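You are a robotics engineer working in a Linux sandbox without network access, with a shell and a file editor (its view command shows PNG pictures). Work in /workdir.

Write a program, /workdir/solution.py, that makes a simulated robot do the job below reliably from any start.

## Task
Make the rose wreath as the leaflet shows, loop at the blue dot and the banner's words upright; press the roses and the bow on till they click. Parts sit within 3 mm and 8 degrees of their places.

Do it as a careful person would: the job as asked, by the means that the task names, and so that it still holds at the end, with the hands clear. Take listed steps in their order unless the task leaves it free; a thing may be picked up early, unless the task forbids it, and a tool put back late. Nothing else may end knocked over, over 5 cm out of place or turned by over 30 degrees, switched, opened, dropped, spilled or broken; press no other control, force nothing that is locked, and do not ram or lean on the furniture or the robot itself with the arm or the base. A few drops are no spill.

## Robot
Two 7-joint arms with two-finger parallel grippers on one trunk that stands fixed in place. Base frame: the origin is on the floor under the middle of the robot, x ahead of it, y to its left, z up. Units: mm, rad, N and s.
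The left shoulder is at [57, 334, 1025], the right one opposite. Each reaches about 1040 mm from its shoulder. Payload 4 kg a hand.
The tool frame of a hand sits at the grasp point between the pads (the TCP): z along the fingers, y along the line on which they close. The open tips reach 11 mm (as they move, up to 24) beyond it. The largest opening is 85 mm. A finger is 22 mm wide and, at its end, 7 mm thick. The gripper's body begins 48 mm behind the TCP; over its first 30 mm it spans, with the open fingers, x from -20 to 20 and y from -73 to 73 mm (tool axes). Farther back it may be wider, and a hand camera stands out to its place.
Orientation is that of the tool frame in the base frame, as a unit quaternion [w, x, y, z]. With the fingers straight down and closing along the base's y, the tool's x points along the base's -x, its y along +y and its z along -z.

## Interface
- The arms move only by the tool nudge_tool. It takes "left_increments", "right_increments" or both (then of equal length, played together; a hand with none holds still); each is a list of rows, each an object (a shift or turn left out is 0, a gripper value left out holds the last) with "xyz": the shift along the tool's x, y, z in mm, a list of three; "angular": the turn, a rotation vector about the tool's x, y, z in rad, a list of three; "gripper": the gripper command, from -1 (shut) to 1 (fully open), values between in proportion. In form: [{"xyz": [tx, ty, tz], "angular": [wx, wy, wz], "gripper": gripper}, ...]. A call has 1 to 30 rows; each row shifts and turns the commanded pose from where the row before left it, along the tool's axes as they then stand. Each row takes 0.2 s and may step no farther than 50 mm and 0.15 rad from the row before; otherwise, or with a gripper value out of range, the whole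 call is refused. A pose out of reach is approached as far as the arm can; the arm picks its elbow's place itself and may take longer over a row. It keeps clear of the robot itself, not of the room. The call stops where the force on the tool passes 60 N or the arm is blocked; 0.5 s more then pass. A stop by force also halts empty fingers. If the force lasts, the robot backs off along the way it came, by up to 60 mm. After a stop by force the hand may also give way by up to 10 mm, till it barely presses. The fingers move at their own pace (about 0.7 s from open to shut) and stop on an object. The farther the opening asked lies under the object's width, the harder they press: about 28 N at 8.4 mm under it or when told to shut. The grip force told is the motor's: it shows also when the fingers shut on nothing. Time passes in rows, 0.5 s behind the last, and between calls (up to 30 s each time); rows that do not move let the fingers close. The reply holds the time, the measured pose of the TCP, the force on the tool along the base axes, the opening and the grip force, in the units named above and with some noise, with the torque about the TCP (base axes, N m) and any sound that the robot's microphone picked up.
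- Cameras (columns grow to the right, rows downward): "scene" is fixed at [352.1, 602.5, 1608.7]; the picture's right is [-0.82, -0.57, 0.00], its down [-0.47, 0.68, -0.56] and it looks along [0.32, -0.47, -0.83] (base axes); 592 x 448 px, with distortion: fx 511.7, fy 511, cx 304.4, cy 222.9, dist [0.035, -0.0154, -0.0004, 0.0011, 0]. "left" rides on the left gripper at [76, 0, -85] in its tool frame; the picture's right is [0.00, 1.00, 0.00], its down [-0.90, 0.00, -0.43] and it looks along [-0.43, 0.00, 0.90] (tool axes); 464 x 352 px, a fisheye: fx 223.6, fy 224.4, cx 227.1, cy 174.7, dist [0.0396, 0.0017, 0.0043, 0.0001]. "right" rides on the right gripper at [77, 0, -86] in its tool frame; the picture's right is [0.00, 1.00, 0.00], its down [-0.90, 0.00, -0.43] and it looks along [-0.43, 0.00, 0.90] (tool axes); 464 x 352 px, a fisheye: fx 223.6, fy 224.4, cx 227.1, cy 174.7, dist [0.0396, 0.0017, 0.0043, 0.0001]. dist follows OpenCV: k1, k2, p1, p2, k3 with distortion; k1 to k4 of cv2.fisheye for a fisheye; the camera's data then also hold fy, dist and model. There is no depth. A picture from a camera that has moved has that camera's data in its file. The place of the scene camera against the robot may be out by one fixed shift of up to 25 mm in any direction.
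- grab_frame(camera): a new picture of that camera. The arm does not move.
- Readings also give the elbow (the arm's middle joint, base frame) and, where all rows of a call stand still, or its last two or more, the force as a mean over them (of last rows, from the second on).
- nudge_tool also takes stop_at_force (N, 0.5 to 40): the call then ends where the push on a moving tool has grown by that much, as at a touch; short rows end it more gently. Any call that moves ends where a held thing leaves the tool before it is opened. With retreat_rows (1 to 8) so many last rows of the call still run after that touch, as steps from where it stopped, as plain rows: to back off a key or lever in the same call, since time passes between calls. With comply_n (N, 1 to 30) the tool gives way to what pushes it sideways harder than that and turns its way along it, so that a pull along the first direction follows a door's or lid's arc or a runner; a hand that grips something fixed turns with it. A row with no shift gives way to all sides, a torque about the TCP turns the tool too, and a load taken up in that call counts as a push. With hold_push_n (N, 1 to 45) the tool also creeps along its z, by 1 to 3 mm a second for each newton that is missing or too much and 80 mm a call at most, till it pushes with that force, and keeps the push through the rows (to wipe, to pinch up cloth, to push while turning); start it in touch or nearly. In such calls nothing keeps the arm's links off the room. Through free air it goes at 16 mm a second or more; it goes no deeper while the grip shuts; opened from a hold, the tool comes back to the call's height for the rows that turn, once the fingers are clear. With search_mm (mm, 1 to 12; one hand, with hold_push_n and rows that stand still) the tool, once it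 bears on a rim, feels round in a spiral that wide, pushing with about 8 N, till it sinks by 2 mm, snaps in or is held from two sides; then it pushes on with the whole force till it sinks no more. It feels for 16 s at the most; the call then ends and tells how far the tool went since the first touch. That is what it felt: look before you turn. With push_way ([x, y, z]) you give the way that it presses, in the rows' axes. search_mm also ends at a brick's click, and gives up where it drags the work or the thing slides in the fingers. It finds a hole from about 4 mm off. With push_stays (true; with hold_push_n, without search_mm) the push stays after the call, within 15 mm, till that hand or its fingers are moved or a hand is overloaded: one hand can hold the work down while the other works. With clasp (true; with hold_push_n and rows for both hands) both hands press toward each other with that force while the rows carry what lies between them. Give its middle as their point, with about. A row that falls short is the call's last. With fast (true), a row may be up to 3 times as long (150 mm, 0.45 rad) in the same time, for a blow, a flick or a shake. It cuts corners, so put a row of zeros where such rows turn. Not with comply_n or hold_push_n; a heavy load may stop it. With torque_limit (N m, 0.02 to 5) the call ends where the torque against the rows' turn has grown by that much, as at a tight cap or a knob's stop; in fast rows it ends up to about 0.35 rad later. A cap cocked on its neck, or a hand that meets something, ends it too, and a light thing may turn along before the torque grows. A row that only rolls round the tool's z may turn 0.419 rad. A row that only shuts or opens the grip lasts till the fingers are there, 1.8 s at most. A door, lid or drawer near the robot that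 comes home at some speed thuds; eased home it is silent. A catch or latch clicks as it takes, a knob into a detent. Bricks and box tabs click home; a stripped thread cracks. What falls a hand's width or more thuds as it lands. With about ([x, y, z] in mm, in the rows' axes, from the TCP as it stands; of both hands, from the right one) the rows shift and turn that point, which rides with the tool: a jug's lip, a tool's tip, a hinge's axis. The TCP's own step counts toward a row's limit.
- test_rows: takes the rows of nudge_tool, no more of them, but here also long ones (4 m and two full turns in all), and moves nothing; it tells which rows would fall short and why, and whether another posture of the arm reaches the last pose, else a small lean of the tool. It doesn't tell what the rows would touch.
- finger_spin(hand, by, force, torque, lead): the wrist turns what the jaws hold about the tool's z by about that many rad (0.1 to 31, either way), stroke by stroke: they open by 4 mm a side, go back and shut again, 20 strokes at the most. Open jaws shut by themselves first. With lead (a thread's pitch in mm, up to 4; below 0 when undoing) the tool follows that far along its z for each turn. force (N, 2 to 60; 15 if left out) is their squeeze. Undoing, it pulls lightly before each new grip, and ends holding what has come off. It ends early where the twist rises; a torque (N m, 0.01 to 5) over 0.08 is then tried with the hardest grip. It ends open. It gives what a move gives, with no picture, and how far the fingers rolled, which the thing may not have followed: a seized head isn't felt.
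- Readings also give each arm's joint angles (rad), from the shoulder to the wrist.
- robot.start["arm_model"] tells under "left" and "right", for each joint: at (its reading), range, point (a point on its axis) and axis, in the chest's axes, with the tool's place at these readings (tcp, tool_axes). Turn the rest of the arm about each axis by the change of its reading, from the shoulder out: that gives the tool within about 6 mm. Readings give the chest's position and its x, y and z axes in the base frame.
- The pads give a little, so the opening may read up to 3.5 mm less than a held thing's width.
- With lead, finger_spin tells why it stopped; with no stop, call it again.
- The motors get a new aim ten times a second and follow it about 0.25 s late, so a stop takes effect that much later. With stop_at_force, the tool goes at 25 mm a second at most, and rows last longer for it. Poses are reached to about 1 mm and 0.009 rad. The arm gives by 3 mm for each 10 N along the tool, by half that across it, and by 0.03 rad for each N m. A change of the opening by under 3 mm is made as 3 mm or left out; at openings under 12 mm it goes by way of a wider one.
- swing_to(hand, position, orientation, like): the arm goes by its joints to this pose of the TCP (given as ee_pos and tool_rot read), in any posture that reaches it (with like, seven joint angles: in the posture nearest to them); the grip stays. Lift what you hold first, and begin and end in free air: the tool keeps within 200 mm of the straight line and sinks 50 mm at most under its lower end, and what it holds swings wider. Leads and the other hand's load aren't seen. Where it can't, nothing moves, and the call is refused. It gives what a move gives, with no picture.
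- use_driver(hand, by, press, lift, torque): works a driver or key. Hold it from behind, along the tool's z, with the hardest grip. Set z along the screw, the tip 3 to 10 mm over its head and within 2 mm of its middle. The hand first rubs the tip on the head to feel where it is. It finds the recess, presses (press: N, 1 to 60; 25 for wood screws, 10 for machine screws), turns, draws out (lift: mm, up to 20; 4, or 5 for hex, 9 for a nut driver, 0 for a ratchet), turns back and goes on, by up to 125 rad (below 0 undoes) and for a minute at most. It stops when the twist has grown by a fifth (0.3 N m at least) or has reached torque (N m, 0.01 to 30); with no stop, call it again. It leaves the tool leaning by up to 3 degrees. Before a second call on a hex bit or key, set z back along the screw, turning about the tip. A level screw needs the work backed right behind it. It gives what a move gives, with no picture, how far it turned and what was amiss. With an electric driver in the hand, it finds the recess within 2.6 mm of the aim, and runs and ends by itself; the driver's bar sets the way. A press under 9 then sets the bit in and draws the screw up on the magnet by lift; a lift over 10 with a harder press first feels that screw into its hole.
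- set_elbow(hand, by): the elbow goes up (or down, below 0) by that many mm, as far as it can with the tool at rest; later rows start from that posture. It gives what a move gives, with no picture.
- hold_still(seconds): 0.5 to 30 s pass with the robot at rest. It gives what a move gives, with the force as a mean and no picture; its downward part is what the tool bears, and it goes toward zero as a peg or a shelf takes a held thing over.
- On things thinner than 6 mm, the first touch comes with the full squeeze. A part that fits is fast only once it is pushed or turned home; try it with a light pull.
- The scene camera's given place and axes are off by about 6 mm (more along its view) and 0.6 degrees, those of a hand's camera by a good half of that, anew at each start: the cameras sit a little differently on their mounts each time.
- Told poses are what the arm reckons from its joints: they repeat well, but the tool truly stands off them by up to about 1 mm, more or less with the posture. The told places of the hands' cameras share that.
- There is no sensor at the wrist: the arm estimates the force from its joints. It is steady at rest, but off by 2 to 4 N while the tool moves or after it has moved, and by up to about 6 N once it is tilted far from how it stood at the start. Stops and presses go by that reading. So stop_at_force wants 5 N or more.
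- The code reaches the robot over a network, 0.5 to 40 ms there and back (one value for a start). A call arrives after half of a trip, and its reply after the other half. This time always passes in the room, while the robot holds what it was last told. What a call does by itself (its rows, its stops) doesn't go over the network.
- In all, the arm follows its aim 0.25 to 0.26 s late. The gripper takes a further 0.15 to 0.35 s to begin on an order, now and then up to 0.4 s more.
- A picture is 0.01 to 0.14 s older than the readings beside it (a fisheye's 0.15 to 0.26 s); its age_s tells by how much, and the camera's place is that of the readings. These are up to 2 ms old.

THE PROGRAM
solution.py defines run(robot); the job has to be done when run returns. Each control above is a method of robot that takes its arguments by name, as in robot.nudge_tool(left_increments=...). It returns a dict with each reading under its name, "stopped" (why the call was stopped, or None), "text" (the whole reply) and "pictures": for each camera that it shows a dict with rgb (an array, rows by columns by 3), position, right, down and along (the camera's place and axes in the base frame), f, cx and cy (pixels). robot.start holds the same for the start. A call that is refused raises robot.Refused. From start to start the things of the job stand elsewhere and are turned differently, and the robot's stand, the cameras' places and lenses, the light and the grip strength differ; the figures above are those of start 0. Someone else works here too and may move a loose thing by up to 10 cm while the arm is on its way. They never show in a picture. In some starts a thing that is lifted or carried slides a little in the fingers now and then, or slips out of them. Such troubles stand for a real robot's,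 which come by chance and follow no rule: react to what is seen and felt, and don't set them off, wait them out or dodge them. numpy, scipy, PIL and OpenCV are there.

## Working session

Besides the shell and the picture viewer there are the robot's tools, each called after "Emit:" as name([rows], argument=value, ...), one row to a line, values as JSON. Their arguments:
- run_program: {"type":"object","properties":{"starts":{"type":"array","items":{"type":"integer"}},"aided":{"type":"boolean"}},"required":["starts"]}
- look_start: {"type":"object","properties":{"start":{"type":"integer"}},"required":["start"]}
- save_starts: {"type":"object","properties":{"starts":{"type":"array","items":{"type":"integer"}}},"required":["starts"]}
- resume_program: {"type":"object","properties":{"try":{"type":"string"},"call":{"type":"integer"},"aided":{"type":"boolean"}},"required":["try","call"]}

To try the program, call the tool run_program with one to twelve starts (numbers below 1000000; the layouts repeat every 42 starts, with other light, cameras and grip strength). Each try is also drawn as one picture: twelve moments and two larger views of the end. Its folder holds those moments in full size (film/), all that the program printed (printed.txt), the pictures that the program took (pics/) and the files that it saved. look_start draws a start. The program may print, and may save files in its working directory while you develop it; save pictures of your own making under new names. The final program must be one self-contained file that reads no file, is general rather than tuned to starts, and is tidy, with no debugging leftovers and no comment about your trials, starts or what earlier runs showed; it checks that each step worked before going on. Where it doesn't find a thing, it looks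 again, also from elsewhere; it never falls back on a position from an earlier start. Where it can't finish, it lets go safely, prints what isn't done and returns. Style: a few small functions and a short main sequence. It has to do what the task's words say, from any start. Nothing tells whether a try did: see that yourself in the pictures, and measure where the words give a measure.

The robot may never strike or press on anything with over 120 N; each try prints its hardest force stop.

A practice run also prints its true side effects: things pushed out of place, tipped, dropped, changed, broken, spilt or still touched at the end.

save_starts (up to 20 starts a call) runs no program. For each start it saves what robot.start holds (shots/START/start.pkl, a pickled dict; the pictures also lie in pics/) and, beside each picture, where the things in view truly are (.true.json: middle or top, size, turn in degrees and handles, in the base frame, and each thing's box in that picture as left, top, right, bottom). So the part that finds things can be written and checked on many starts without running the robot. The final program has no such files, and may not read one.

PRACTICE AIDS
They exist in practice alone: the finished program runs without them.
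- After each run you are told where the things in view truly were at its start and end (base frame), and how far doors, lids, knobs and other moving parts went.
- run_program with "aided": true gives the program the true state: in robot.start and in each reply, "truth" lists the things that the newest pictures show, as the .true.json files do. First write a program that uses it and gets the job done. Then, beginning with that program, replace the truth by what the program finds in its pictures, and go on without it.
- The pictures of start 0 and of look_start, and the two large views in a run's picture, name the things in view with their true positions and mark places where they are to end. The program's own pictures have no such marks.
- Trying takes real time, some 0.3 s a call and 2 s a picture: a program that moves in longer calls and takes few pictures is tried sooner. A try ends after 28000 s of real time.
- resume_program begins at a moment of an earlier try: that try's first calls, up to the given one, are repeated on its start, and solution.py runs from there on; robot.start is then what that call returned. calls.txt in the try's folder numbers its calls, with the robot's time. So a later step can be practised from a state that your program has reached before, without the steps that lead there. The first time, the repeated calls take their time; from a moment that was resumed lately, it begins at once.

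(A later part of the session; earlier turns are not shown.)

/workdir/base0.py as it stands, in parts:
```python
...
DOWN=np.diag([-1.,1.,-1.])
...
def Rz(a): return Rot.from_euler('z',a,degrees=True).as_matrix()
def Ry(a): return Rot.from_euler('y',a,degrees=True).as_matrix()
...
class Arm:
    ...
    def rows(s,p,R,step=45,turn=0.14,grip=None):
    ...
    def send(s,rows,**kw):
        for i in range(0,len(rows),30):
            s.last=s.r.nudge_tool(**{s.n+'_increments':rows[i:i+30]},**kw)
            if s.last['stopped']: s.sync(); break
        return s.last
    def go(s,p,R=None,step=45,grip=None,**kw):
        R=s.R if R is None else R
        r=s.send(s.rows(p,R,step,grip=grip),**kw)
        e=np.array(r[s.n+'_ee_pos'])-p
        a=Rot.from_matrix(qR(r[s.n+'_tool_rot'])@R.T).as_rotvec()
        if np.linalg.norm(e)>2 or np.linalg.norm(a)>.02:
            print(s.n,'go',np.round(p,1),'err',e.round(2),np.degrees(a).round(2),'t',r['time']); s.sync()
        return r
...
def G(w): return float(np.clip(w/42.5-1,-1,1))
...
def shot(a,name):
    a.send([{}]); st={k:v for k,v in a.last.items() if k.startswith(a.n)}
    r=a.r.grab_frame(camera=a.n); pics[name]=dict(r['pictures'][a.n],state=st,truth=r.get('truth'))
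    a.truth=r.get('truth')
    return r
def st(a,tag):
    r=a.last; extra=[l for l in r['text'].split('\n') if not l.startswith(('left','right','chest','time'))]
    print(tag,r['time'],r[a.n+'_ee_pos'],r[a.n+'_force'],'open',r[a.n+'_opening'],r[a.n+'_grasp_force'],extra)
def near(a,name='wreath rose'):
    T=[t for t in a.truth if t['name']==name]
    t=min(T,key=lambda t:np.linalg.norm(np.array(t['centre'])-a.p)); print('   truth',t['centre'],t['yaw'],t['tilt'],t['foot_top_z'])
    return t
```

```bash
cd /workdir; d=$(ls -d runs/* | tail -1); cut -c1-500 $d/printed.txt | head -30
```

```text
rose z790 6.6 [551.7, -369.7, 789.8] [1.2, 1.1, 0.2] open 58.4 0.1 []
grip 9.0 [551.7, -369.7, 789.8] [1.2, 1.1, 0.2] open 42.9 8.9 []
[543.24184997 -81.85307283]
   truth [542.0, -83.0, 802.0] -90.0 0 [784.0, 820.0]
hover 13.3 [542.7, -82.4, 817.9] [-0.6, 0.0, -0.3] open 42.9 8.7 []
x543.5 14.0 [542.8, -82.3, 818.0] [-0.5, 0.0, -0.3] open 42.9 8.3 []
x543.8 14.7 [543.5, -82.0, 817.6] [-1.4, -0.3, -1.2] open 42.9 8.9 []
x544.1 15.4 [543.5, -82.0, 818.1] [-1.0, -0.2, -0.9] open 42.9 8.7 []
x544.4 16.2 [543.5, -82.0, 818.0] [-1.0, -0.3, -0.9] open 42.9 7.9 []
x544.7 16.9 [544.4, -82.8, 818.0] [-0.6, -0.2, -0.7] open 42.9 8.5 []
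x545.0 17.6 [544.4, -82.7, 818.0] [-0.6, -0.2, -0.7] open 42.9 9.1 []
x545.3 18.3 [545.0, -81.7, 818.2] [-0.4, -0.1, -0.4] open 42.9 9.0 []
x545.6 19.0 [545.7, -82.4, 818.0] [-0.6, 0.2, -0.6] open 42.9 8.6 []
y-82.2 19.7 [545.7, -82.3, 817.9] [-0.6, 0.2, -0.6] open 42.9 8.8 []
y-82.5 20.4 [545.2, -82.9, 817.8] [-0.6, 0.3, -0.3] open 42.9 9.1 []
y-82.8 21.1 [545.2, -82.9, 817.9] [-0.6, 0.3, -0.4] open 42.9 8.6 []
y-83.1 21.9 [545.2, -82.9, 817.8] [-0.6, 0.3, -0.3] open 42.9 8.8 []
y-83.4 22.6 [545.2, -82.9, 817.8] [-0.6, 0.3, -0.4] open 42.9 8.5 []
y-83.7 23.3 [545.5, -84.6, 817.7] [-0.6, 0.8, -0.2] open 42.9 8.7 []
y-84.0 24.0 [545.6, -84.6, 817.9] [-0.6, 0.8, -0.1] open 42.9 8.7 []
y-84.3 24.7 [545.5, -84.6, 817.8] [-0.6, 0.8, -0.2] open 42.9 8.3 []
(0, 0) [-0.   0.1] [-0.  -0.6] 812.5 [-0.3 -0.6 -0.4] 42.9 8.3 None
   truth [543.0, -83.0, 796.0] -90.0 0 [778.0, 814.0]
   truth [525.0, 8.0, 765.0] -89.0 0 [750.0, 781.0]
(0, 0.7) [0.2 0.3] [-0.  -0.4] 812.5 [-0.4 -1.5  0.3] 42.9 8.8 None
   truth [543.0, -83.0, 796.0] -90.0 0 [778.0, 814.0]
   truth [525.0, 8.0, 765.0] -89.0 0 [750.0, 781.0]
(0, 1.4) [-0.   1.3] [0.4 1.4] 814.2 [0.2 0.4 3.4] 42.9 8.6 None
   truth [543.0, -81.0, 798.0] -90.0 0 [780.0, 816.0]
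   truth [525.0, 8.0, 765.0] -89.0 0 [750.0, 781.0]
```

```bash
cd /workdir; cat base0.py > solution.py; cat >> solution.py <<'E'
def run(robot):
    L=Arm(robot,'left'); Rr=Arm(robot,'right')
    L.go([450,400,950],DOWN)
    H=np.array([524.9,8.3])
    def peg(k): a=np.radians(1.5+40*k); return H+92*np.array([np.cos(a),np.sin(a)])
    x,y,z=551.3,-369.6,790
    Rr.go([x,y,840],DOWN,grip=G(58)); Rr.go([x,y,z]); Rr.send([{}]); st(Rr,'rose z%d'%z)
    Rr.send([{'gripper':G(39.5)},{},{}]); st(Rr,'grip'); 
    Rr.go([x,y,860]); p=peg(7)+[0,-.8]; Rr.go([*p,860]); Rr.go([*p,818])
    for z in np.arange(816,796,-1.5):
        Rr.go([*p,z],step=.5); Rr.send([{},{}]); st(Rr,'z%.1f'%z)
        if 'click' in Rr.last['text']: pass
    shot(Rr,'a'); near(Rr)
    Rr.send([{'gripper':G(56)}]); Rr.go([*p,850]); shot(Rr,'b'); near(Rr)
    Rr.send([{'gripper':-1}]); Rr.go([*p,834]); 
    for z in np.arange(832,812,-1.5):
        Rr.go([*p,z],step=.5); a=Rr.last['text'].count('heard'); Rr.send([{},{}]); st(Rr,'z%.1f %d'%(z,a))
        shot(Rr,'a'); near(Rr)
        if Rr.last['right_force'][2]>30: break
    Rr.go([*p,860]); shot(Rr,'c'); near(Rr)
    pickle.dump(pics,open('pics.pkl','wb'))
E
sed -i "s/^def st(a,tag):/def st(a,tag):/; s/            if s.last\['stopped'\]: s.sync(); break/            if 'heard' in s.last: print('  HEARD',s.last['heard'],s.last[s.n+'_ee_pos'],s.last[s.n+'_force'])\n            if s.last['stopped']: s.sync(); break/" base0.py solution.py; grep -n HEARD solution.py
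```

```text
28:            if 'heard' in s.last: print('  HEARD',s.last['heard'],s.last[s.n+'_ee_pos'],s.last[s.n+'_force'])
```

Emit:
run_program(starts=[32], aided=true)

```text
start 32: the program ran to its end; ended at 80 s after 79 calls; force stops 0; side effects: none; picture: runs/011_start32/film.png
truly, at the start (base frame, mm): wreath hoop middle [525.0, 8.0, 765.0], turned -89.0 degrees; greeting banner middle [635.0, 305.0, 769.0], turned -90.0 degrees; hanging loop middle [541.0, 216.0, 769.0], turned 180.0 degrees; leaf pair middle [425.0, 397.0, 768.0], turned -90.0 degrees; leaf pair middle [425.0, 305.0, 768.0], turned -90.0 degrees; leaf pair middle [425.0, 213.0, 768.0], turned -90.0 degrees; leaf pair middle [483.0, 397.0, 768.0], turned -90.0 degrees; leaf pair middle [483.0, 305.0, 768.0], turned -90.0 degrees; leaf pair middle [483.0, 213.0, 768.0], turned -90.0 degrees; leaf pair middle [541.0, 397.0, 768.0], turned -90.0 degrees; leaf pair middle [541.0, 305.0, 768.0], turned -90.0 degrees; wreath rose middle [519.0, -267.0, 774.0], turned -171.0 degrees; wreath rose middle [443.0, -190.0, 774.0], turned 103.0 degrees; wreath rose middle [672.0, -290.0, 774.0], turned 139.0 degrees; wreath rose middle [464.0, -396.0, 774.0], turned -61.0 degrees; wreath rose middle [551.0, -370.0, 774.0], turned -90.0 degrees
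truly, at the end (base frame, mm): wreath hoop middle [525.0, 8.0, 765.0], turned -89.0 degrees; greeting banner middle [635.0, 305.0, 769.0], turned -90.0 degrees; hanging loop middle [541.0, 216.0, 769.0], turned 180.0 degrees; leaf pair middle [425.0, 397.0, 768.0], turned -90.0 degrees; leaf pair middle [425.0, 305.0, 768.0], turned -90.0 degrees; leaf pair middle [425.0, 213.0, 768.0], turned -90.0 degrees; leaf pair middle [483.0, 397.0, 768.0], turned -90.0 degrees; leaf pair middle [483.0, 305.0, 768.0], turned -90.0 degrees; leaf pair middle [483.0, 213.0, 768.0], turned -90.0 degrees; leaf pair middle [541.0, 397.0, 768.0], turned -90.0 degrees; leaf pair middle [541.0, 305.0, 768.0], turned -90.0 degrees; wreath rose middle [519.0, -267.0, 774.0], turned -171.0 degrees; wreath rose middle [443.0, -190.0, 774.0], turned 103.0 degrees; wreath rose middle [672.0, -290.0, 774.0], turned 139.0 degrees; wreath rose middle [464.0, -396.0, 774.0], turned -61.0 degrees; wreath rose middle [543.0, -83.0, 788.0], turned -90.0 degrees
810.0] [0.5, -0.3, -0.5] open 42.9 9.0 []
z808.5 24.2 [543.2, -82.8, 808.9] [0.7, 0.0, -0.6] open 42.9 8.1 []
z807.0 26.2 [543.3, -83.1, 807.1] [0.6, 0.4, -0.9] open 42.9 9.1 []
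z805.5 28.2 [543.2, -83.0, 806.0] [0.2, 0.6, -0.9] open 42.9 8.6 []
z804.0 30.2 [542.6, -82.5, 804.3] [1.5, -0.3, 0.4] open 42.9 8.3 []
z802.5 32.3 [542.9, -82.2, 804.1] [0.5, -0.4, 3.5] open 42.9 8.5 []
right go [543.2 -82.7 801. ] err [-0.14  0.35  3.  ] [ 0.11 -0.11  0.  ] t 33.4
z801.0 34.3 [543.1, -82.4, 804.0] [0.4, -0.1, 5.2] open 42.9 9.2 []
right go [543.2 -82.7 799.5] err [0.36 1.85 2.5 ] [-0.11 -0.11  0.11] t 36.8
z799.5 37.7 [543.4, -80.8, 801.8] [0.4, 0.6, 6.8] open 42.9 9.4 []
z798.0 41.0 [543.8, -81.6, 798.3] [0.8, 2.3, 7.4] open 42.9 9.7 []
z796.5 43.0 [544.0, -82.9, 796.5] [1.1, 1.1, 7.0] open 42.9 9.6 []
   truth [543.0, -84.0, 788.0] -90.0 1 [770.0, 806.0]
right go [543.2 -82.7 850. ] err [-0.14 -1.85 -4.1 ] [0. 0. 0.] t 46.7
   truth [543.0, -84.0, 788.0] -90.0 0 [771.0, 806.0]
z832.0 0 51.7 [543.1, -82.5, 832.0] [1.2, 0.3, 0.0] open 0.0 25.4 []
   truth [543.0, -84.0, 788.0] -90.0 0 [771.0, 806.0]
z830.5 0 54.5 [542.9, -82.5, 830.1] [1.3, 0.5, 0.2] open 0.0 26.0 []
   truth [543.0, -84.0, 788.0] -90.0 0 [770.0, 806.0]
z829.0 0 57.2 [543.1, -82.5, 829.8] [1.5, 0.3, 2.4] open 0.0 25.4 []
   truth [543.0, -83.0, 788.0] -90.0 1 [770.0, 806.0]
right go [543.2 -82.7 827.5] err [0.16 0.15 2.1 ] [-0.11 -0.   -0.  ] t 59.1
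z827.5 0 60.0 [543.8, -82.3, 829.6] [1.3, 0.1, 3.6] open 0.0 26.0 []
   truth [544.0, -83.0, 788.0] -90.0 1 [770.0, 806.0]
right go [543.2 -82.7 826. ] err [1.36 0.25 3.2 ] [ 0.11 -0.23  0.  ] t 62.9
z826.0 0 63.8 [544.9, -82.5, 829.2] [1.4, -0.5, 8.1] open 0.0 26.0 []
   truth [544.0, -83.0, 788.0] -91.0 3 [768.0, 807.0]
right go [543.2 -82.7 824.5] err [2.46 0.25 4.1 ] [ 0.   -0.34 -0.11] t 67.0
z824.5 0 67.9 [545.8, -82.4, 828.6] [1.7, -1.0, 14.9] open 0.0 25.0 []
   truth [545.0, -83.0, 788.0] -91.0 5 [768.0, 807.0]
right go [543.2 -82.7 823. ] err [1.16 1.15 5.4 ] [ 0.11 -0.34  0.12] t 71.7
z823.0 0 72.7 [544.4, -81.5, 828.4] [1.2, -1.4, 22.9] open 0.0 24.7 []
   truth [544.0, -83.0, 788.0] -91.0 2 [769.0, 806.0]
right go [543.2 -82.7 821.5] err [1.66 1.15 6.7 ] [ 0.23 -0.34  0.  ] t 76.9
z821.5 0 77.8 [545.1, -81.4, 828.3] [1.3, -1.3, 33.7] open 0.0 24.6 []
   truth [545.0, -83.0, 787.0] -91.0 3 [768.0, 807.0]
right go [543.2 -82.7 860. ] err [ -5.44  -3.05 -21.9 ] [-0.35  1.26 -0.  ] t 79.3
   truth [543.0, -83.0, 788.0] -90.0 0 [771.0, 806.0]
```

```bash
cd /workdir; d=$(ls -d runs/* | tail -1); cut -c1-500 $d/printed.txt | head -24
```

```text
rose z790 6.6 [551.7, -369.7, 789.8] [1.2, 1.1, 0.2] open 58.4 0.1 []
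grip 8.1 [551.7, -369.7, 789.9] [1.2, 1.0, 0.3] open 42.9 8.7 []
z816.0 14.0 [542.9, -83.3, 815.9] [1.0, 0.1, -0.5] open 42.9 8.6 []
z814.5 16.1 [542.9, -83.3, 814.8] [0.8, -0.3, -0.7] open 42.9 9.0 []
z813.0 18.1 [543.0, -83.2, 813.0] [1.4, 0.0, -0.1] open 42.9 8.5 []
z811.5 20.1 [543.1, -83.2, 812.1] [1.2, -0.1, -1.0] open 42.9 8.8 []
z810.0 22.1 [543.3, -83.1, 810.0] [0.5, -0.3, -0.5] open 42.9 9.0 []
z808.5 24.2 [543.2, -82.8, 808.9] [0.7, 0.0, -0.6] open 42.9 8.1 []
z807.0 26.2 [543.3, -83.1, 807.1] [0.6, 0.4, -0.9] open 42.9 9.1 []
z805.5 28.2 [543.2, -83.0, 806.0] [0.2, 0.6, -0.9] open 42.9 8.6 []
z804.0 30.2 [542.6, -82.5, 804.3] [1.5, -0.3, 0.4] open 42.9 8.3 []
z802.5 32.3 [542.9, -82.2, 804.1] [0.5, -0.4, 3.5] open 42.9 8.5 []
right go [543.2 -82.7 801. ] err [-0.14  0.35  3.  ] [ 0.11 -0.11  0.  ] t 33.4
z801.0 34.3 [543.1, -82.4, 804.0] [0.4, -0.1, 5.2] open 42.9 9.2 []
right go [543.2 -82.7 799.5] err [0.36 1.85 2.5 ] [-0.11 -0.11  0.11] t 36.8
z799.5 37.7 [543.4, -80.8, 801.8] [0.4, 0.6, 6.8] open 42.9 9.4 []
z798.0 41.0 [543.8, -81.6, 798.3] [0.8, 2.3, 7.4] open 42.9 9.7 []
z796.5 43.0 [544.0, -82.9, 796.5] [1.1, 1.1, 7.0] open 42.9 9.6 []
   truth [543.0, -84.0, 788.0] -90.0 1 [770.0, 806.0]
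right go [543.2 -82.7 850. ] err [-0.14 -1.85 -4.1 ] [0. 0. 0.] t 46.7
   truth [543.0, -84.0, 788.0] -90.0 0 [771.0, 806.0]
z832.0 0 51.7 [543.1, -82.5, 832.0] [1.2, 0.3, 0.0] open 0.0 25.4 []
   truth [543.0, -84.0, 788.0] -90.0 0 [771.0, 806.0]
z830.5 0 54.5 [542.9, -82.5, 830.1] [1.3, 0.5, 0.2] open 0.0 26.0 []
```

```bash
cd /workdir; sed -i "s/,'t',r\['time'\]); s.sync()/,'t',r['time'])/" base0.py; cat >> base0.py <<'E'
def probe(a,p,zc,depth=2.5):
    offs=[(0,0)]+[(r*np.cos(t),r*np.sin(t)) for r,n in((1.4,6),(2.7,12)) for t in np.arange(n)*2*np.pi/n]
    for d in offs:
        q=np.array(p)+d
        a.send(a.rows([*q,zc+2.5],a.R)+[{}]+a.rows([*q,zc-depth],a.R,step=1)+[{},{}])
        b=np.array(a.last[a.n+'_ee_pos']); print('  probe',np.round(d,1),(b[:2]-p).round(1),round(b[2]-zc,1),a.last[a.n+'_force'])
        if b[2]<zc-depth+1: return q
        a.send(a.rows([*q,zc+2.5],a.R))
E
cat base0.py > solution.py; cat >> solution.py <<'E'
def run(robot):
    L=Arm(robot,'left'); Rr=Arm(robot,'right')
    Rr.go([450,-400,950],DOWN)
    H=np.array([525.6,7.4])
    def peg(k): a=np.radians(1.5+40*k); return H+92*np.array([np.cos(a),np.sin(a)])
    R=Rz(90)@DOWN
    L.go([483,305,830],R,grip=G(28)); L.go([483,305,790]); shot(L,'lo'); L.send([{'gripper':-1}]); st(L,'leaf'); shot(L,'lc')
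    L.go([483,305,850]); R=Rz(41.5)@DOWN; p=peg(5); L.go([*p,850],R); L.go([*p,812]); shot(L,'lh'); near(L,'leaf pair')
    q=probe(L,p,806.5,3.5)
    for z in np.arange(800,783,-2):
        L.go([*q,z],step=1); L.send([{},{}]); st(L,'z%.1f'%z)
    shot(L,'ld'); near(L,'leaf pair')
    L.send([{'gripper':G(28)}]); L.go([*q,860]); shot(L,'lu'); near(L,'leaf pair'); near(L,'wreath hoop')
    L.go([450,400,950],DOWN)
    H=np.array([524.9,8.0])
    x,y,z=551.3,-369.6,790
    Rr.go([x,y,840],DOWN,grip=G(58)); Rr.go([x,y,z]); Rr.send([{}]); st(Rr,'rose z%d'%z)
    Rr.send([{'gripper':G(39.5)},{},{}]); st(Rr,'grip'); 
    Rr.go([x,y,860]); p=peg(5); Rr.go([*p,860]); Rr.go([*p,818])
    p=probe(Rr,p,814.5,3)
    for z in np.arange(808,798,-1.5):
        Rr.go([*p,z],step=.5); Rr.send([{},{}]); st(Rr,'z%.1f'%z)
    shot(Rr,'a'); near(Rr)
    Rr.send([{'gripper':G(56)}]); Rr.go([*p,850]); shot(Rr,'b'); near(Rr)
    Rr.send([{'gripper':-1}]); Rr.go([*p,834]); 
    for z in np.arange(830,805,-2):
        Rr.go([*p,z],step=.5); Rr.send([{},{}]); st(Rr,'z%.1f'%(z))
        shot(Rr,'a'); near(Rr)
        if Rr.last['right_force'][2]>35: break
    Rr.go([*p,860]); shot(Rr,'c'); near(Rr)
    Rr.go([p[0]+20,p[1]-60,830],Rz(60)@Ry(-45)@DOWN,grip=1); shot(Rr,'d')
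    pickle.dump(pics,open('pics.pkl','wb'))
E
```

```text
(no output)
```

Emit:
run_program(starts=[32], aided=true)

```text
start 32: the program ran to its end; ended at 112 s after 119 calls; force stops 0; side effects: none; picture: runs/012_start32/film.png
truly, at the start (base frame, mm): wreath hoop middle [525.0, 8.0, 765.0], turned -89.0 degrees; greeting banner middle [635.0, 305.0, 769.0], turned -90.0 degrees; hanging loop middle [541.0, 216.0, 769.0], turned 180.0 degrees; leaf pair middle [425.0, 397.0, 768.0], turned -90.0 degrees; leaf pair middle [425.0, 305.0, 768.0], turned -90.0 degrees; leaf pair middle [425.0, 213.0, 768.0], turned -90.0 degrees; leaf pair middle [483.0, 397.0, 768.0], turned -90.0 degrees; leaf pair middle [483.0, 305.0, 768.0], turned -90.0 degrees; leaf pair middle [483.0, 213.0, 768.0], turned -90.0 degrees; leaf pair middle [541.0, 397.0, 768.0], turned -90.0 degrees; leaf pair middle [541.0, 305.0, 768.0], turned -90.0 degrees; wreath rose middle [519.0, -267.0, 774.0], turned -171.0 degrees; wreath rose middle [443.0, -190.0, 774.0], turned 103.0 degrees; wreath rose middle [672.0, -290.0, 774.0], turned 139.0 degrees; wreath rose middle [464.0, -396.0, 774.0], turned -61.0 degrees; wreath rose middle [551.0, -370.0, 774.0], turned -90.0 degrees
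truly, at the end (base frame, mm): wreath hoop middle [526.0, 8.0, 765.0], turned -89.0 degrees; greeting banner middle [635.0, 305.0, 769.0], turned -90.0 degrees; hanging loop middle [541.0, 216.0, 769.0], turned -180.0 degrees; leaf pair middle [425.0, 397.0, 768.0], turned -90.0 degrees; leaf pair middle [425.0, 305.0, 768.0], turned -90.0 degrees; leaf pair middle [425.0, 213.0, 768.0], turned -90.0 degrees; leaf pair middle [483.0, 397.0, 768.0], turned -90.0 degrees; leaf pair middle [440.0, -26.0, 767.0], turned -139.0 degrees; leaf pair middle [483.0, 213.0, 768.0], turned -90.0 degrees; leaf pair middle [541.0, 305.0, 768.0], turned -90.0 degrees; wreath rose middle [519.0, -267.0, 774.0], turned -171.0 degrees; wreath rose middle [443.0, -190.0, 774.0], turned 103.0 degrees; wreath rose middle [672.0, -290.0, 774.0], turned 139.0 degrees; wreath rose middle [464.0, -396.0, 774.0], turned -61.0 degrees; wreath rose middle [440.0, -26.0, 789.0], turned -90.0 degrees; wreath rose middle [688.0, -174.0, 774.0], turned 156.0 degrees
.9, 804.1] [-1.0, 0.9, 10.7] open 43.5 12.3 []
   truth [440.0, -26.0, 790.0] -90.0 0 [773.0, 808.0]
   truth [440.0, -26.0, 791.0] -90.0 0 [773.0, 808.0]
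right go [439.3 -25.7 830. ] err [ 0.4  -0.38  2.  ] [-0.23  0.    0.  ] t 75.7
z830.0 76.6 [439.8, -26.1, 832.0] [0.9, -1.3, 5.0] open 0.0 26.8 []
   truth [440.0, -26.0, 790.0] -90.0 0 [773.0, 808.0]
right go [439.3 -25.7 828. ] err [ 0.6  -0.28  3.8 ] [-0.23  0.    0.  ] t 78.7
z828.0 79.6 [439.9, -26.0, 831.8] [0.1, -2.2, 9.0] open 0.0 27.0 []
   truth [440.0, -26.0, 790.0] -90.0 0 [772.0, 808.0]
right go [439.3 -25.7 826. ] err [ 0.8  -0.38  5.6 ] [-0.23 -0.23  0.  ] t 81.7
z826.0 82.6 [440.1, -26.1, 831.6] [0.1, -2.0, 12.4] open 0.0 26.9 []
   truth [440.0, -26.0, 790.0] -90.0 1 [772.0, 808.0]
right go [439.3 -25.7 824. ] err [1.4  0.32 7.3 ] [-0.23 -0.23  0.  ] t 84.6
z824.0 85.5 [440.7, -25.4, 831.3] [1.0, -2.4, 14.0] open 0.0 26.7 []
   truth [440.0, -26.0, 790.0] -90.0 2 [771.0, 809.0]
  HEARD snap [440.7, -25.7, 830.4] [-1.8, -2.7, 17.3]
right go [439.3 -25.7 822. ] err [1.4  0.02 8.4 ] [-0.23 -0.34  0.  ] t 87.5
z822.0 88.5 [440.7, -25.7, 830.4] [-1.8, -2.9, 17.5] open 0.0 27.1 []
   truth [440.0, -26.0, 789.0] -90.0 2 [770.0, 808.0]
right go [439.3 -25.7 820. ] err [ 1.4   0.12 10.3 ] [-0.23 -0.34  0.  ] t 90.5
z820.0 91.4 [440.7, -25.6, 830.3] [-2.5, -3.6, 21.3] open 0.0 25.0 []
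   truth [440.0, -26.0, 789.0] -90.0 2 [770.0, 808.0]
right go [439.3 -25.7 818. ] err [ 1.5   0.12 12.2 ] [-0.23 -0.34  0.  ] t 93.5
z818.0 94.4 [440.8, -25.6, 830.2] [-2.9, -4.0, 23.3] open 0.0 25.0 []
   truth [440.0, -26.0, 789.0] -90.0 2 [770.0, 808.0]
right go [439.3 -25.7 816. ] err [ 1.5   0.22 14.2 ] [-0.23 -0.34  0.  ] t 96.4
z816.0 97.3 [440.8, -25.5, 830.2] [-3.8, -4.8, 27.1] open 0.0 24.8 []
   truth [440.0, -26.0, 789.0] -90.0 3 [770.0, 808.0]
right go [439.3 -25.7 814. ] err [ 1.6   0.22 16.1 ] [-0.23 -0.34  0.  ] t 99.4
z814.0 100.3 [440.9, -25.4, 830.1] [-4.7, -5.6, 30.7] open 0.0 24.9 []
   truth [440.0, -26.0, 789.0] -90.0 3 [770.0, 808.0]
right go [439.3 -25.7 812. ] err [ 1.5   0.32 18.1 ] [-0.34 -0.46  0.  ] t 102.3
z812.0 103.2 [440.9, -25.3, 830.1] [-4.4, -6.9, 34.4] open 0.0 24.8 []
   truth [440.0, -26.0, 789.0] -90.0 3 [770.0, 808.0]
right go [439.3 -25.7 810. ] err [ 1.6   0.42 20.  ] [-0.23 -0.57  0.  ] t 105.3
z810.0 106.2 [440.9, -25.3, 830.0] [-5.3, -7.7, 38.8] open 0.0 24.6 []
   truth [440.0, -26.0, 789.0] -90.0 3 [770.0, 808.0]
   truth [440.0, -26.0, 789.0] -90.0 0 [772.0, 807.0]
```

```bash
cd /workdir; d=$(ls -d runs/* | tail -1); cut -c1-500 $d/printed.txt | head -44
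```

```text
leaf 7.8 [482.5, 304.9, 789.4] [-2.0, 1.2, -0.7] open 16.0 34.8 []
   truth [439.0, -26.0, 790.0] -139.0 0 [786.0, 794.0]
  probe [0 0] [-0.4 -0.1] -3.9 [-1.6, 1.9, -1.0]
z800.0 19.0 [439.9, -26.5, 799.6] [-1.2, 1.7, -0.8] open 16.0 34.7 []
z798.0 20.9 [439.8, -26.7, 797.5] [-0.4, 1.4, -0.8] open 16.0 34.7 []
z796.0 22.7 [440.1, -26.8, 795.4] [-0.8, 1.6, -0.6] open 16.0 34.9 []
z794.0 24.5 [439.8, -26.8, 793.5] [-1.0, 1.5, -0.6] open 16.0 35.1 []
z792.0 26.3 [439.9, -26.8, 791.6] [-0.9, 1.6, -0.4] open 16.0 34.9 []
z790.0 28.2 [439.9, -26.7, 789.4] [-0.3, 1.7, -0.3] open 16.0 34.6 []
z788.0 30.0 [440.0, -26.9, 788.1] [-0.5, 1.3, 2.0] open 16.0 34.7 []
left go [440.  -26.3 786. ] err [-0.   -0.58  2.1 ] [0.   0.   0.08] t 30.9
z786.0 31.8 [440.0, -26.9, 788.1] [-1.4, 2.3, 6.1] open 16.0 34.4 []
left go [440.  -26.3 784. ] err [-0.   -0.68  4.1 ] [ 0.    0.   -0.03] t 32.7
z784.0 33.7 [440.0, -27.0, 788.1] [-2.2, 3.4, 9.8] open 16.0 34.0 []
   truth [440.0, -27.0, 767.0] -139.0 0 [763.0, 771.0]
   truth [440.0, -27.0, 767.0] -139.0 0 [763.0, 771.0]
   truth [526.0, 8.0, 765.0] -89.0 0 [750.0, 781.0]
rose z790 43.9 [551.6, -369.9, 790.5] [0.9, 0.3, 0.2] open 58.4 0.0 []
grip 45.4 [551.6, -369.9, 790.6] [0.9, 0.2, 0.5] open 42.9 8.4 []
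  probe [0 0] [ 0.6 -0.4] -3.1 [-0.4, 0.5, 0.3]
z808.0 55.5 [439.8, -26.1, 807.7] [-0.2, 1.0, 0.2] open 43.5 11.4 []
z806.5 57.5 [439.8, -26.0, 807.2] [-0.6, 1.3, 1.9] open 43.5 11.9 []
right go [439.3 -25.7 805. ] err [ 0.2  -0.68  2.1 ] [0.11 0.   0.  ] t 58.6
z805.0 59.5 [439.6, -26.4, 807.1] [-0.7, 1.0, 4.8] open 43.5 11.9 []
right go [439.3 -25.7 803.5] err [ 0.7  -0.28  3.5 ] [ 0.11 -0.11  0.  ] t 60.7
z803.5 61.6 [440.1, -25.9, 807.0] [-1.3, 0.4, 8.5] open 43.5 11.1 []
right go [439.3 -25.7 802. ] err [ 0.8  -0.08  4.9 ] [ 0.23 -0.11  0.  ] t 62.7
z802.0 63.6 [440.1, -25.8, 806.9] [-1.1, 1.1, 9.9] open 43.5 11.7 []
right go [439.3 -25.7 800.5] err [0.6  0.02 5.5 ] [ 0.23 -0.23  0.  ] t 64.7
z800.5 65.7 [439.9, -25.7, 805.8] [-0.9, 0.9, 10.9] open 43.5 11.4 []
right go [439.3 -25.7 799. ] err [ 0.8  -0.18  5.4 ] [ 0.23 -0.23  0.  ] t 66.8
z799.0 67.7 [440.1, -25.9, 804.1] [-1.0, 0.9, 10.7] open 43.5 12.3 []
   truth [440.0, -26.0, 790.0] -90.0 0 [773.0, 808.0]
   truth [440.0, -26.0, 791.0] -90.0 0 [773.0, 808.0]
right go [439.3 -25.7 830. ] err [ 0.4  -0.38  2.  ] [-0.23  0.    0.  ] t 75.7
z830.0 76.6 [439.8, -26.1, 832.0] [0.9, -1.3, 5.0] open 0.0 26.8 []
   truth [440.0, -26.0, 790.0] -90.0 0 [773.0, 808.0]
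right go [439.3 -25.7 828. ] err [ 0.6  -0.28  3.8 ] [-0.23  0.    0.  ] t 78.7
z828.0 79.6 [439.9, -26.0, 831.8] [0.1, -2.2, 9.0] open 0.0 27.0 []
   truth [440.0, -26.0, 790.0] -90.0 0 [772.0, 808.0]
right go [439.3 -25.7 826. ] err [ 0.8  -0.38  5.6 ] [-0.23 -0.23  0.  ] t 81.7
z826.0 82.6 [440.1, -26.1, 831.6] [0.1, -2.0, 12.4] open 0.0 26.9 []
   truth [440.0, -26.0, 790.0] -90.0 1 [772.0, 808.0]
right go [439.3 -25.7 824. ] err [1.4  0.32 7.3 ] [-0.23 -0.23  0.  ] t 84.6
```

```bash
cd /workdir; ls; ls runs; cat base0.py; cat cam.py
```

```text
base0.py
cal32.pkl
calib0.py
cam.py
crops.py
lf.py
mont.py
ov.py
pics
runs
shots
solution.py
start0
tab.py
v
004_start0
005_start0
006_start32
007_start32
008_start32
009_start32
010_start32
011_start32
012_start32
import numpy as np, cv2, pickle, time
from scipy.spatial.transform import Rotation as Rot
DOWN=np.diag([-1.,1.,-1.])
def qR(q): return Rot.from_quat([q[1],q[2],q[3],q[0]]).as_matrix()
def Rz(a): return Rot.from_euler('z',a,degrees=True).as_matrix()
def Ry(a): return Rot.from_euler('y',a,degrees=True).as_matrix()
def Rx(a): return Rot.from_euler('x',a,degrees=True).as_matrix()
class Arm:
    def __init__(s,robot,name):
        s.r=robot; s.n=name; s.last=robot.start; s.sync()
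    def sync(s):
        s.p=np.array(s.last[s.n+'_ee_pos'],float); s.R=qR(s.last[s.n+'_tool_rot'])
    def rows(s,p,R,step=45,turn=0.14,grip=None):
        p=np.array(p,float)
        rv=Rot.from_matrix(s.R.T@R).as_rotvec()
        n=int(max(1,np.ceil(np.linalg.norm(p-s.p)/step),np.ceil(np.linalg.norm(rv)/turn)))
        out=[]
        for i in range(n):
            Ri=s.R@Rot.from_rotvec(rv*i/n).as_matrix()
            row={'xyz':(Ri.T@(p-s.p)/n).tolist(),'angular':(rv/n).tolist()}
            if grip is not None: row['gripper']=grip
            out.append(row)
        s.p=p; s.R=R
        return out
    def send(s,rows,**kw):
        for i in range(0,len(rows),30):
            s.last=s.r.nudge_tool(**{s.n+'_increments':rows[i:i+30]},**kw)
            if 'heard' in s.last: print('  HEARD',s.last['heard'],s.last[s.n+'_ee_pos'],s.last[s.n+'_force'])
            if s.last['stopped']: s.sync(); break
        return s.last
    def go(s,p,R=None,step=45,grip=None,**kw):
        R=s.R if R is None else R
        r=s.send(s.rows(p,R,step,grip=grip),**kw)
        e=np.array(r[s.n+'_ee_pos'])-p
        a=Rot.from_matrix(qR(r[s.n+'_tool_rot'])@R.T).as_rotvec()
        if np.linalg.norm(e)>2 or np.linalg.norm(a)>.02:
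            print(s.n,'go',np.round(p,1),'err',e.round(2),np.degrees(a).round(2),'t',r['time'])
        return r
    def cam_go(s,campos,R,**kw):
        return s.go(np.array(campos)-R@np.array([76.,0,-85]),R,**kw)
def G(w): return float(np.clip(w/42.5-1,-1,1))
pics={}
def shot(a,name):
    a.send([{}]); st={k:v for k,v in a.last.items() if k.startswith(a.n)}
    r=a.r.grab_frame(camera=a.n); pics[name]=dict(r['pictures'][a.n],state=st,truth=r.get('truth'))
    a.truth=r.get('truth')
    return r
def st(a,tag):
    r=a.last; extra=[l for l in r['text'].split('\n') if not l.startswith(('left','right','chest','time'))]
    print(tag,r['time'],r[a.n+'_ee_pos'],r[a.n+'_force'],'open',r[a.n+'_opening'],r[a.n+'_grasp_force'],extra)
def near(a,name='wreath rose'):
    T=[t for t in a.truth if t['name']==name]
    t=min(T,key=lambda t:np.linalg.norm(np.array(t['centre'])-a.p)); print('   truth',t['centre'],t['yaw'],t['tilt'],t['foot_top_z'])
    return t
def probe(a,p,zc,depth=2.5):
    offs=[(0,0)]+[(r*np.cos(t),r*np.sin(t)) for r,n in((1.4,6),(2.7,12)) for t in np.arange(n)*2*np.pi/n]
    for d in offs:
        q=np.array(p)+d
        a.send(a.rows([*q,zc+2.5],a.R)+[{}]+a.rows([*q,zc-depth],a.R,step=1)+[{},{}])
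        b=np.array(a.last[a.n+'_ee_pos']); print('  probe',np.round(d,1),(b[:2]-p).round(1),round(b[2]-zc,1),a.last[a.n+'_force'])
        if b[2]<zc-depth+1: return q
        a.send(a.rows([*q,zc+2.5],a.R))
import numpy as np, cv2
def camR(c): return np.array([c['right'],c['down'],c['along']]).T
def project(c,P):
    P=np.asarray(P,float); q=(P-c['position'])@camR(c)
    k=c['dist']
    if c['model']=='fisheye':
        r=np.hypot(q[...,0],q[...,1])+1e-9; th=np.arctan2(r,q[...,2]); t2=th*th
        s=th*(1+t2*(k[0]+t2*(k[1]+t2*(k[2]+t2*k[3]))))/r
        x,y=q[...,0]*s,q[...,1]*s
    else:
        x,y=q[...,0]/q[...,2],q[...,1]/q[...,2]; r2=x*x+y*y; f=1+r2*(k[0]+r2*(k[1]+r2*k[4]))
        x,y=x*f+2*k[2]*x*y+k[3]*(r2+2*x*x),y*f+k[2]*(r2+2*y*y)+2*k[3]*x*y
    return np.stack([c['cx']+c['f']*x,c['cy']+c['fy']*y],-1)
def ray(c,uv):
    uv=np.asarray(uv,float); k=c['dist']
    x,y=(uv[...,0]-c['cx'])/c['f'],(uv[...,1]-c['cy'])/c['fy']
    if c['model']=='fisheye':
        d=np.hypot(x,y)+1e-12; th=d.copy()
        for _ in range(8):
            t2=th*th; th=d/(1+t2*(k[0]+t2*(k[1]+t2*(k[2]+t2*k[3]))))
        v=np.stack([x/d*np.sin(th),y/d*np.sin(th),np.cos(th)],-1)
    else:
        x0,y0=x,y
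        for _ in range(8):
            r2=x*x+y*y; f=1+r2*(k[0]+r2*(k[1]+r2*k[4]))
            x,y=(x0-2*k[2]*x*y-k[3]*(r2+2*x*x))/f,(y0-k[2]*(r2+2*y*y)-2*k[3]*x*y)/f
        v=np.stack([x,y,np.ones_like(x)],-1); v/=np.linalg.norm(v,axis=-1,keepdims=True)
    return v@camR(c).T
def on_z(c,uv,z):
    v=ray(c,uv); return c['position']+v*((z-c['position'][2])/v[...,2:3])
def plane_view(c,o,ex,ey,w,h,interp=cv2.INTER_CUBIC):
    u,v=np.meshgrid(np.arange(w),np.arange(h))
    P=np.asarray(o,float)+u[...,None]*np.asarray(ex,float)+v[...,None]*np.asarray(ey,float)
    m=project(c,P).astype(np.float32)
    return cv2.remap(c['rgb'],m[...,0],m[...,1],interp)
def top_view(c,ctr,z,half,res):
    n=int(2*half/res)+1
    return plane_view(c,[ctr[0]+half,ctr[1]+half,z],[0,-res,0],[-res,0,0],n,n)
def triang(cs,uvs):
    A=np.zeros((3,3));b=np.zeros(3)
    for c,uv in zip(cs,uvs):
        v=ray(c,uv); M=np.eye(3)-np.outer(v,v); A+=M; b+=M@c['position']
    return np.linalg.solve(A,b)
```

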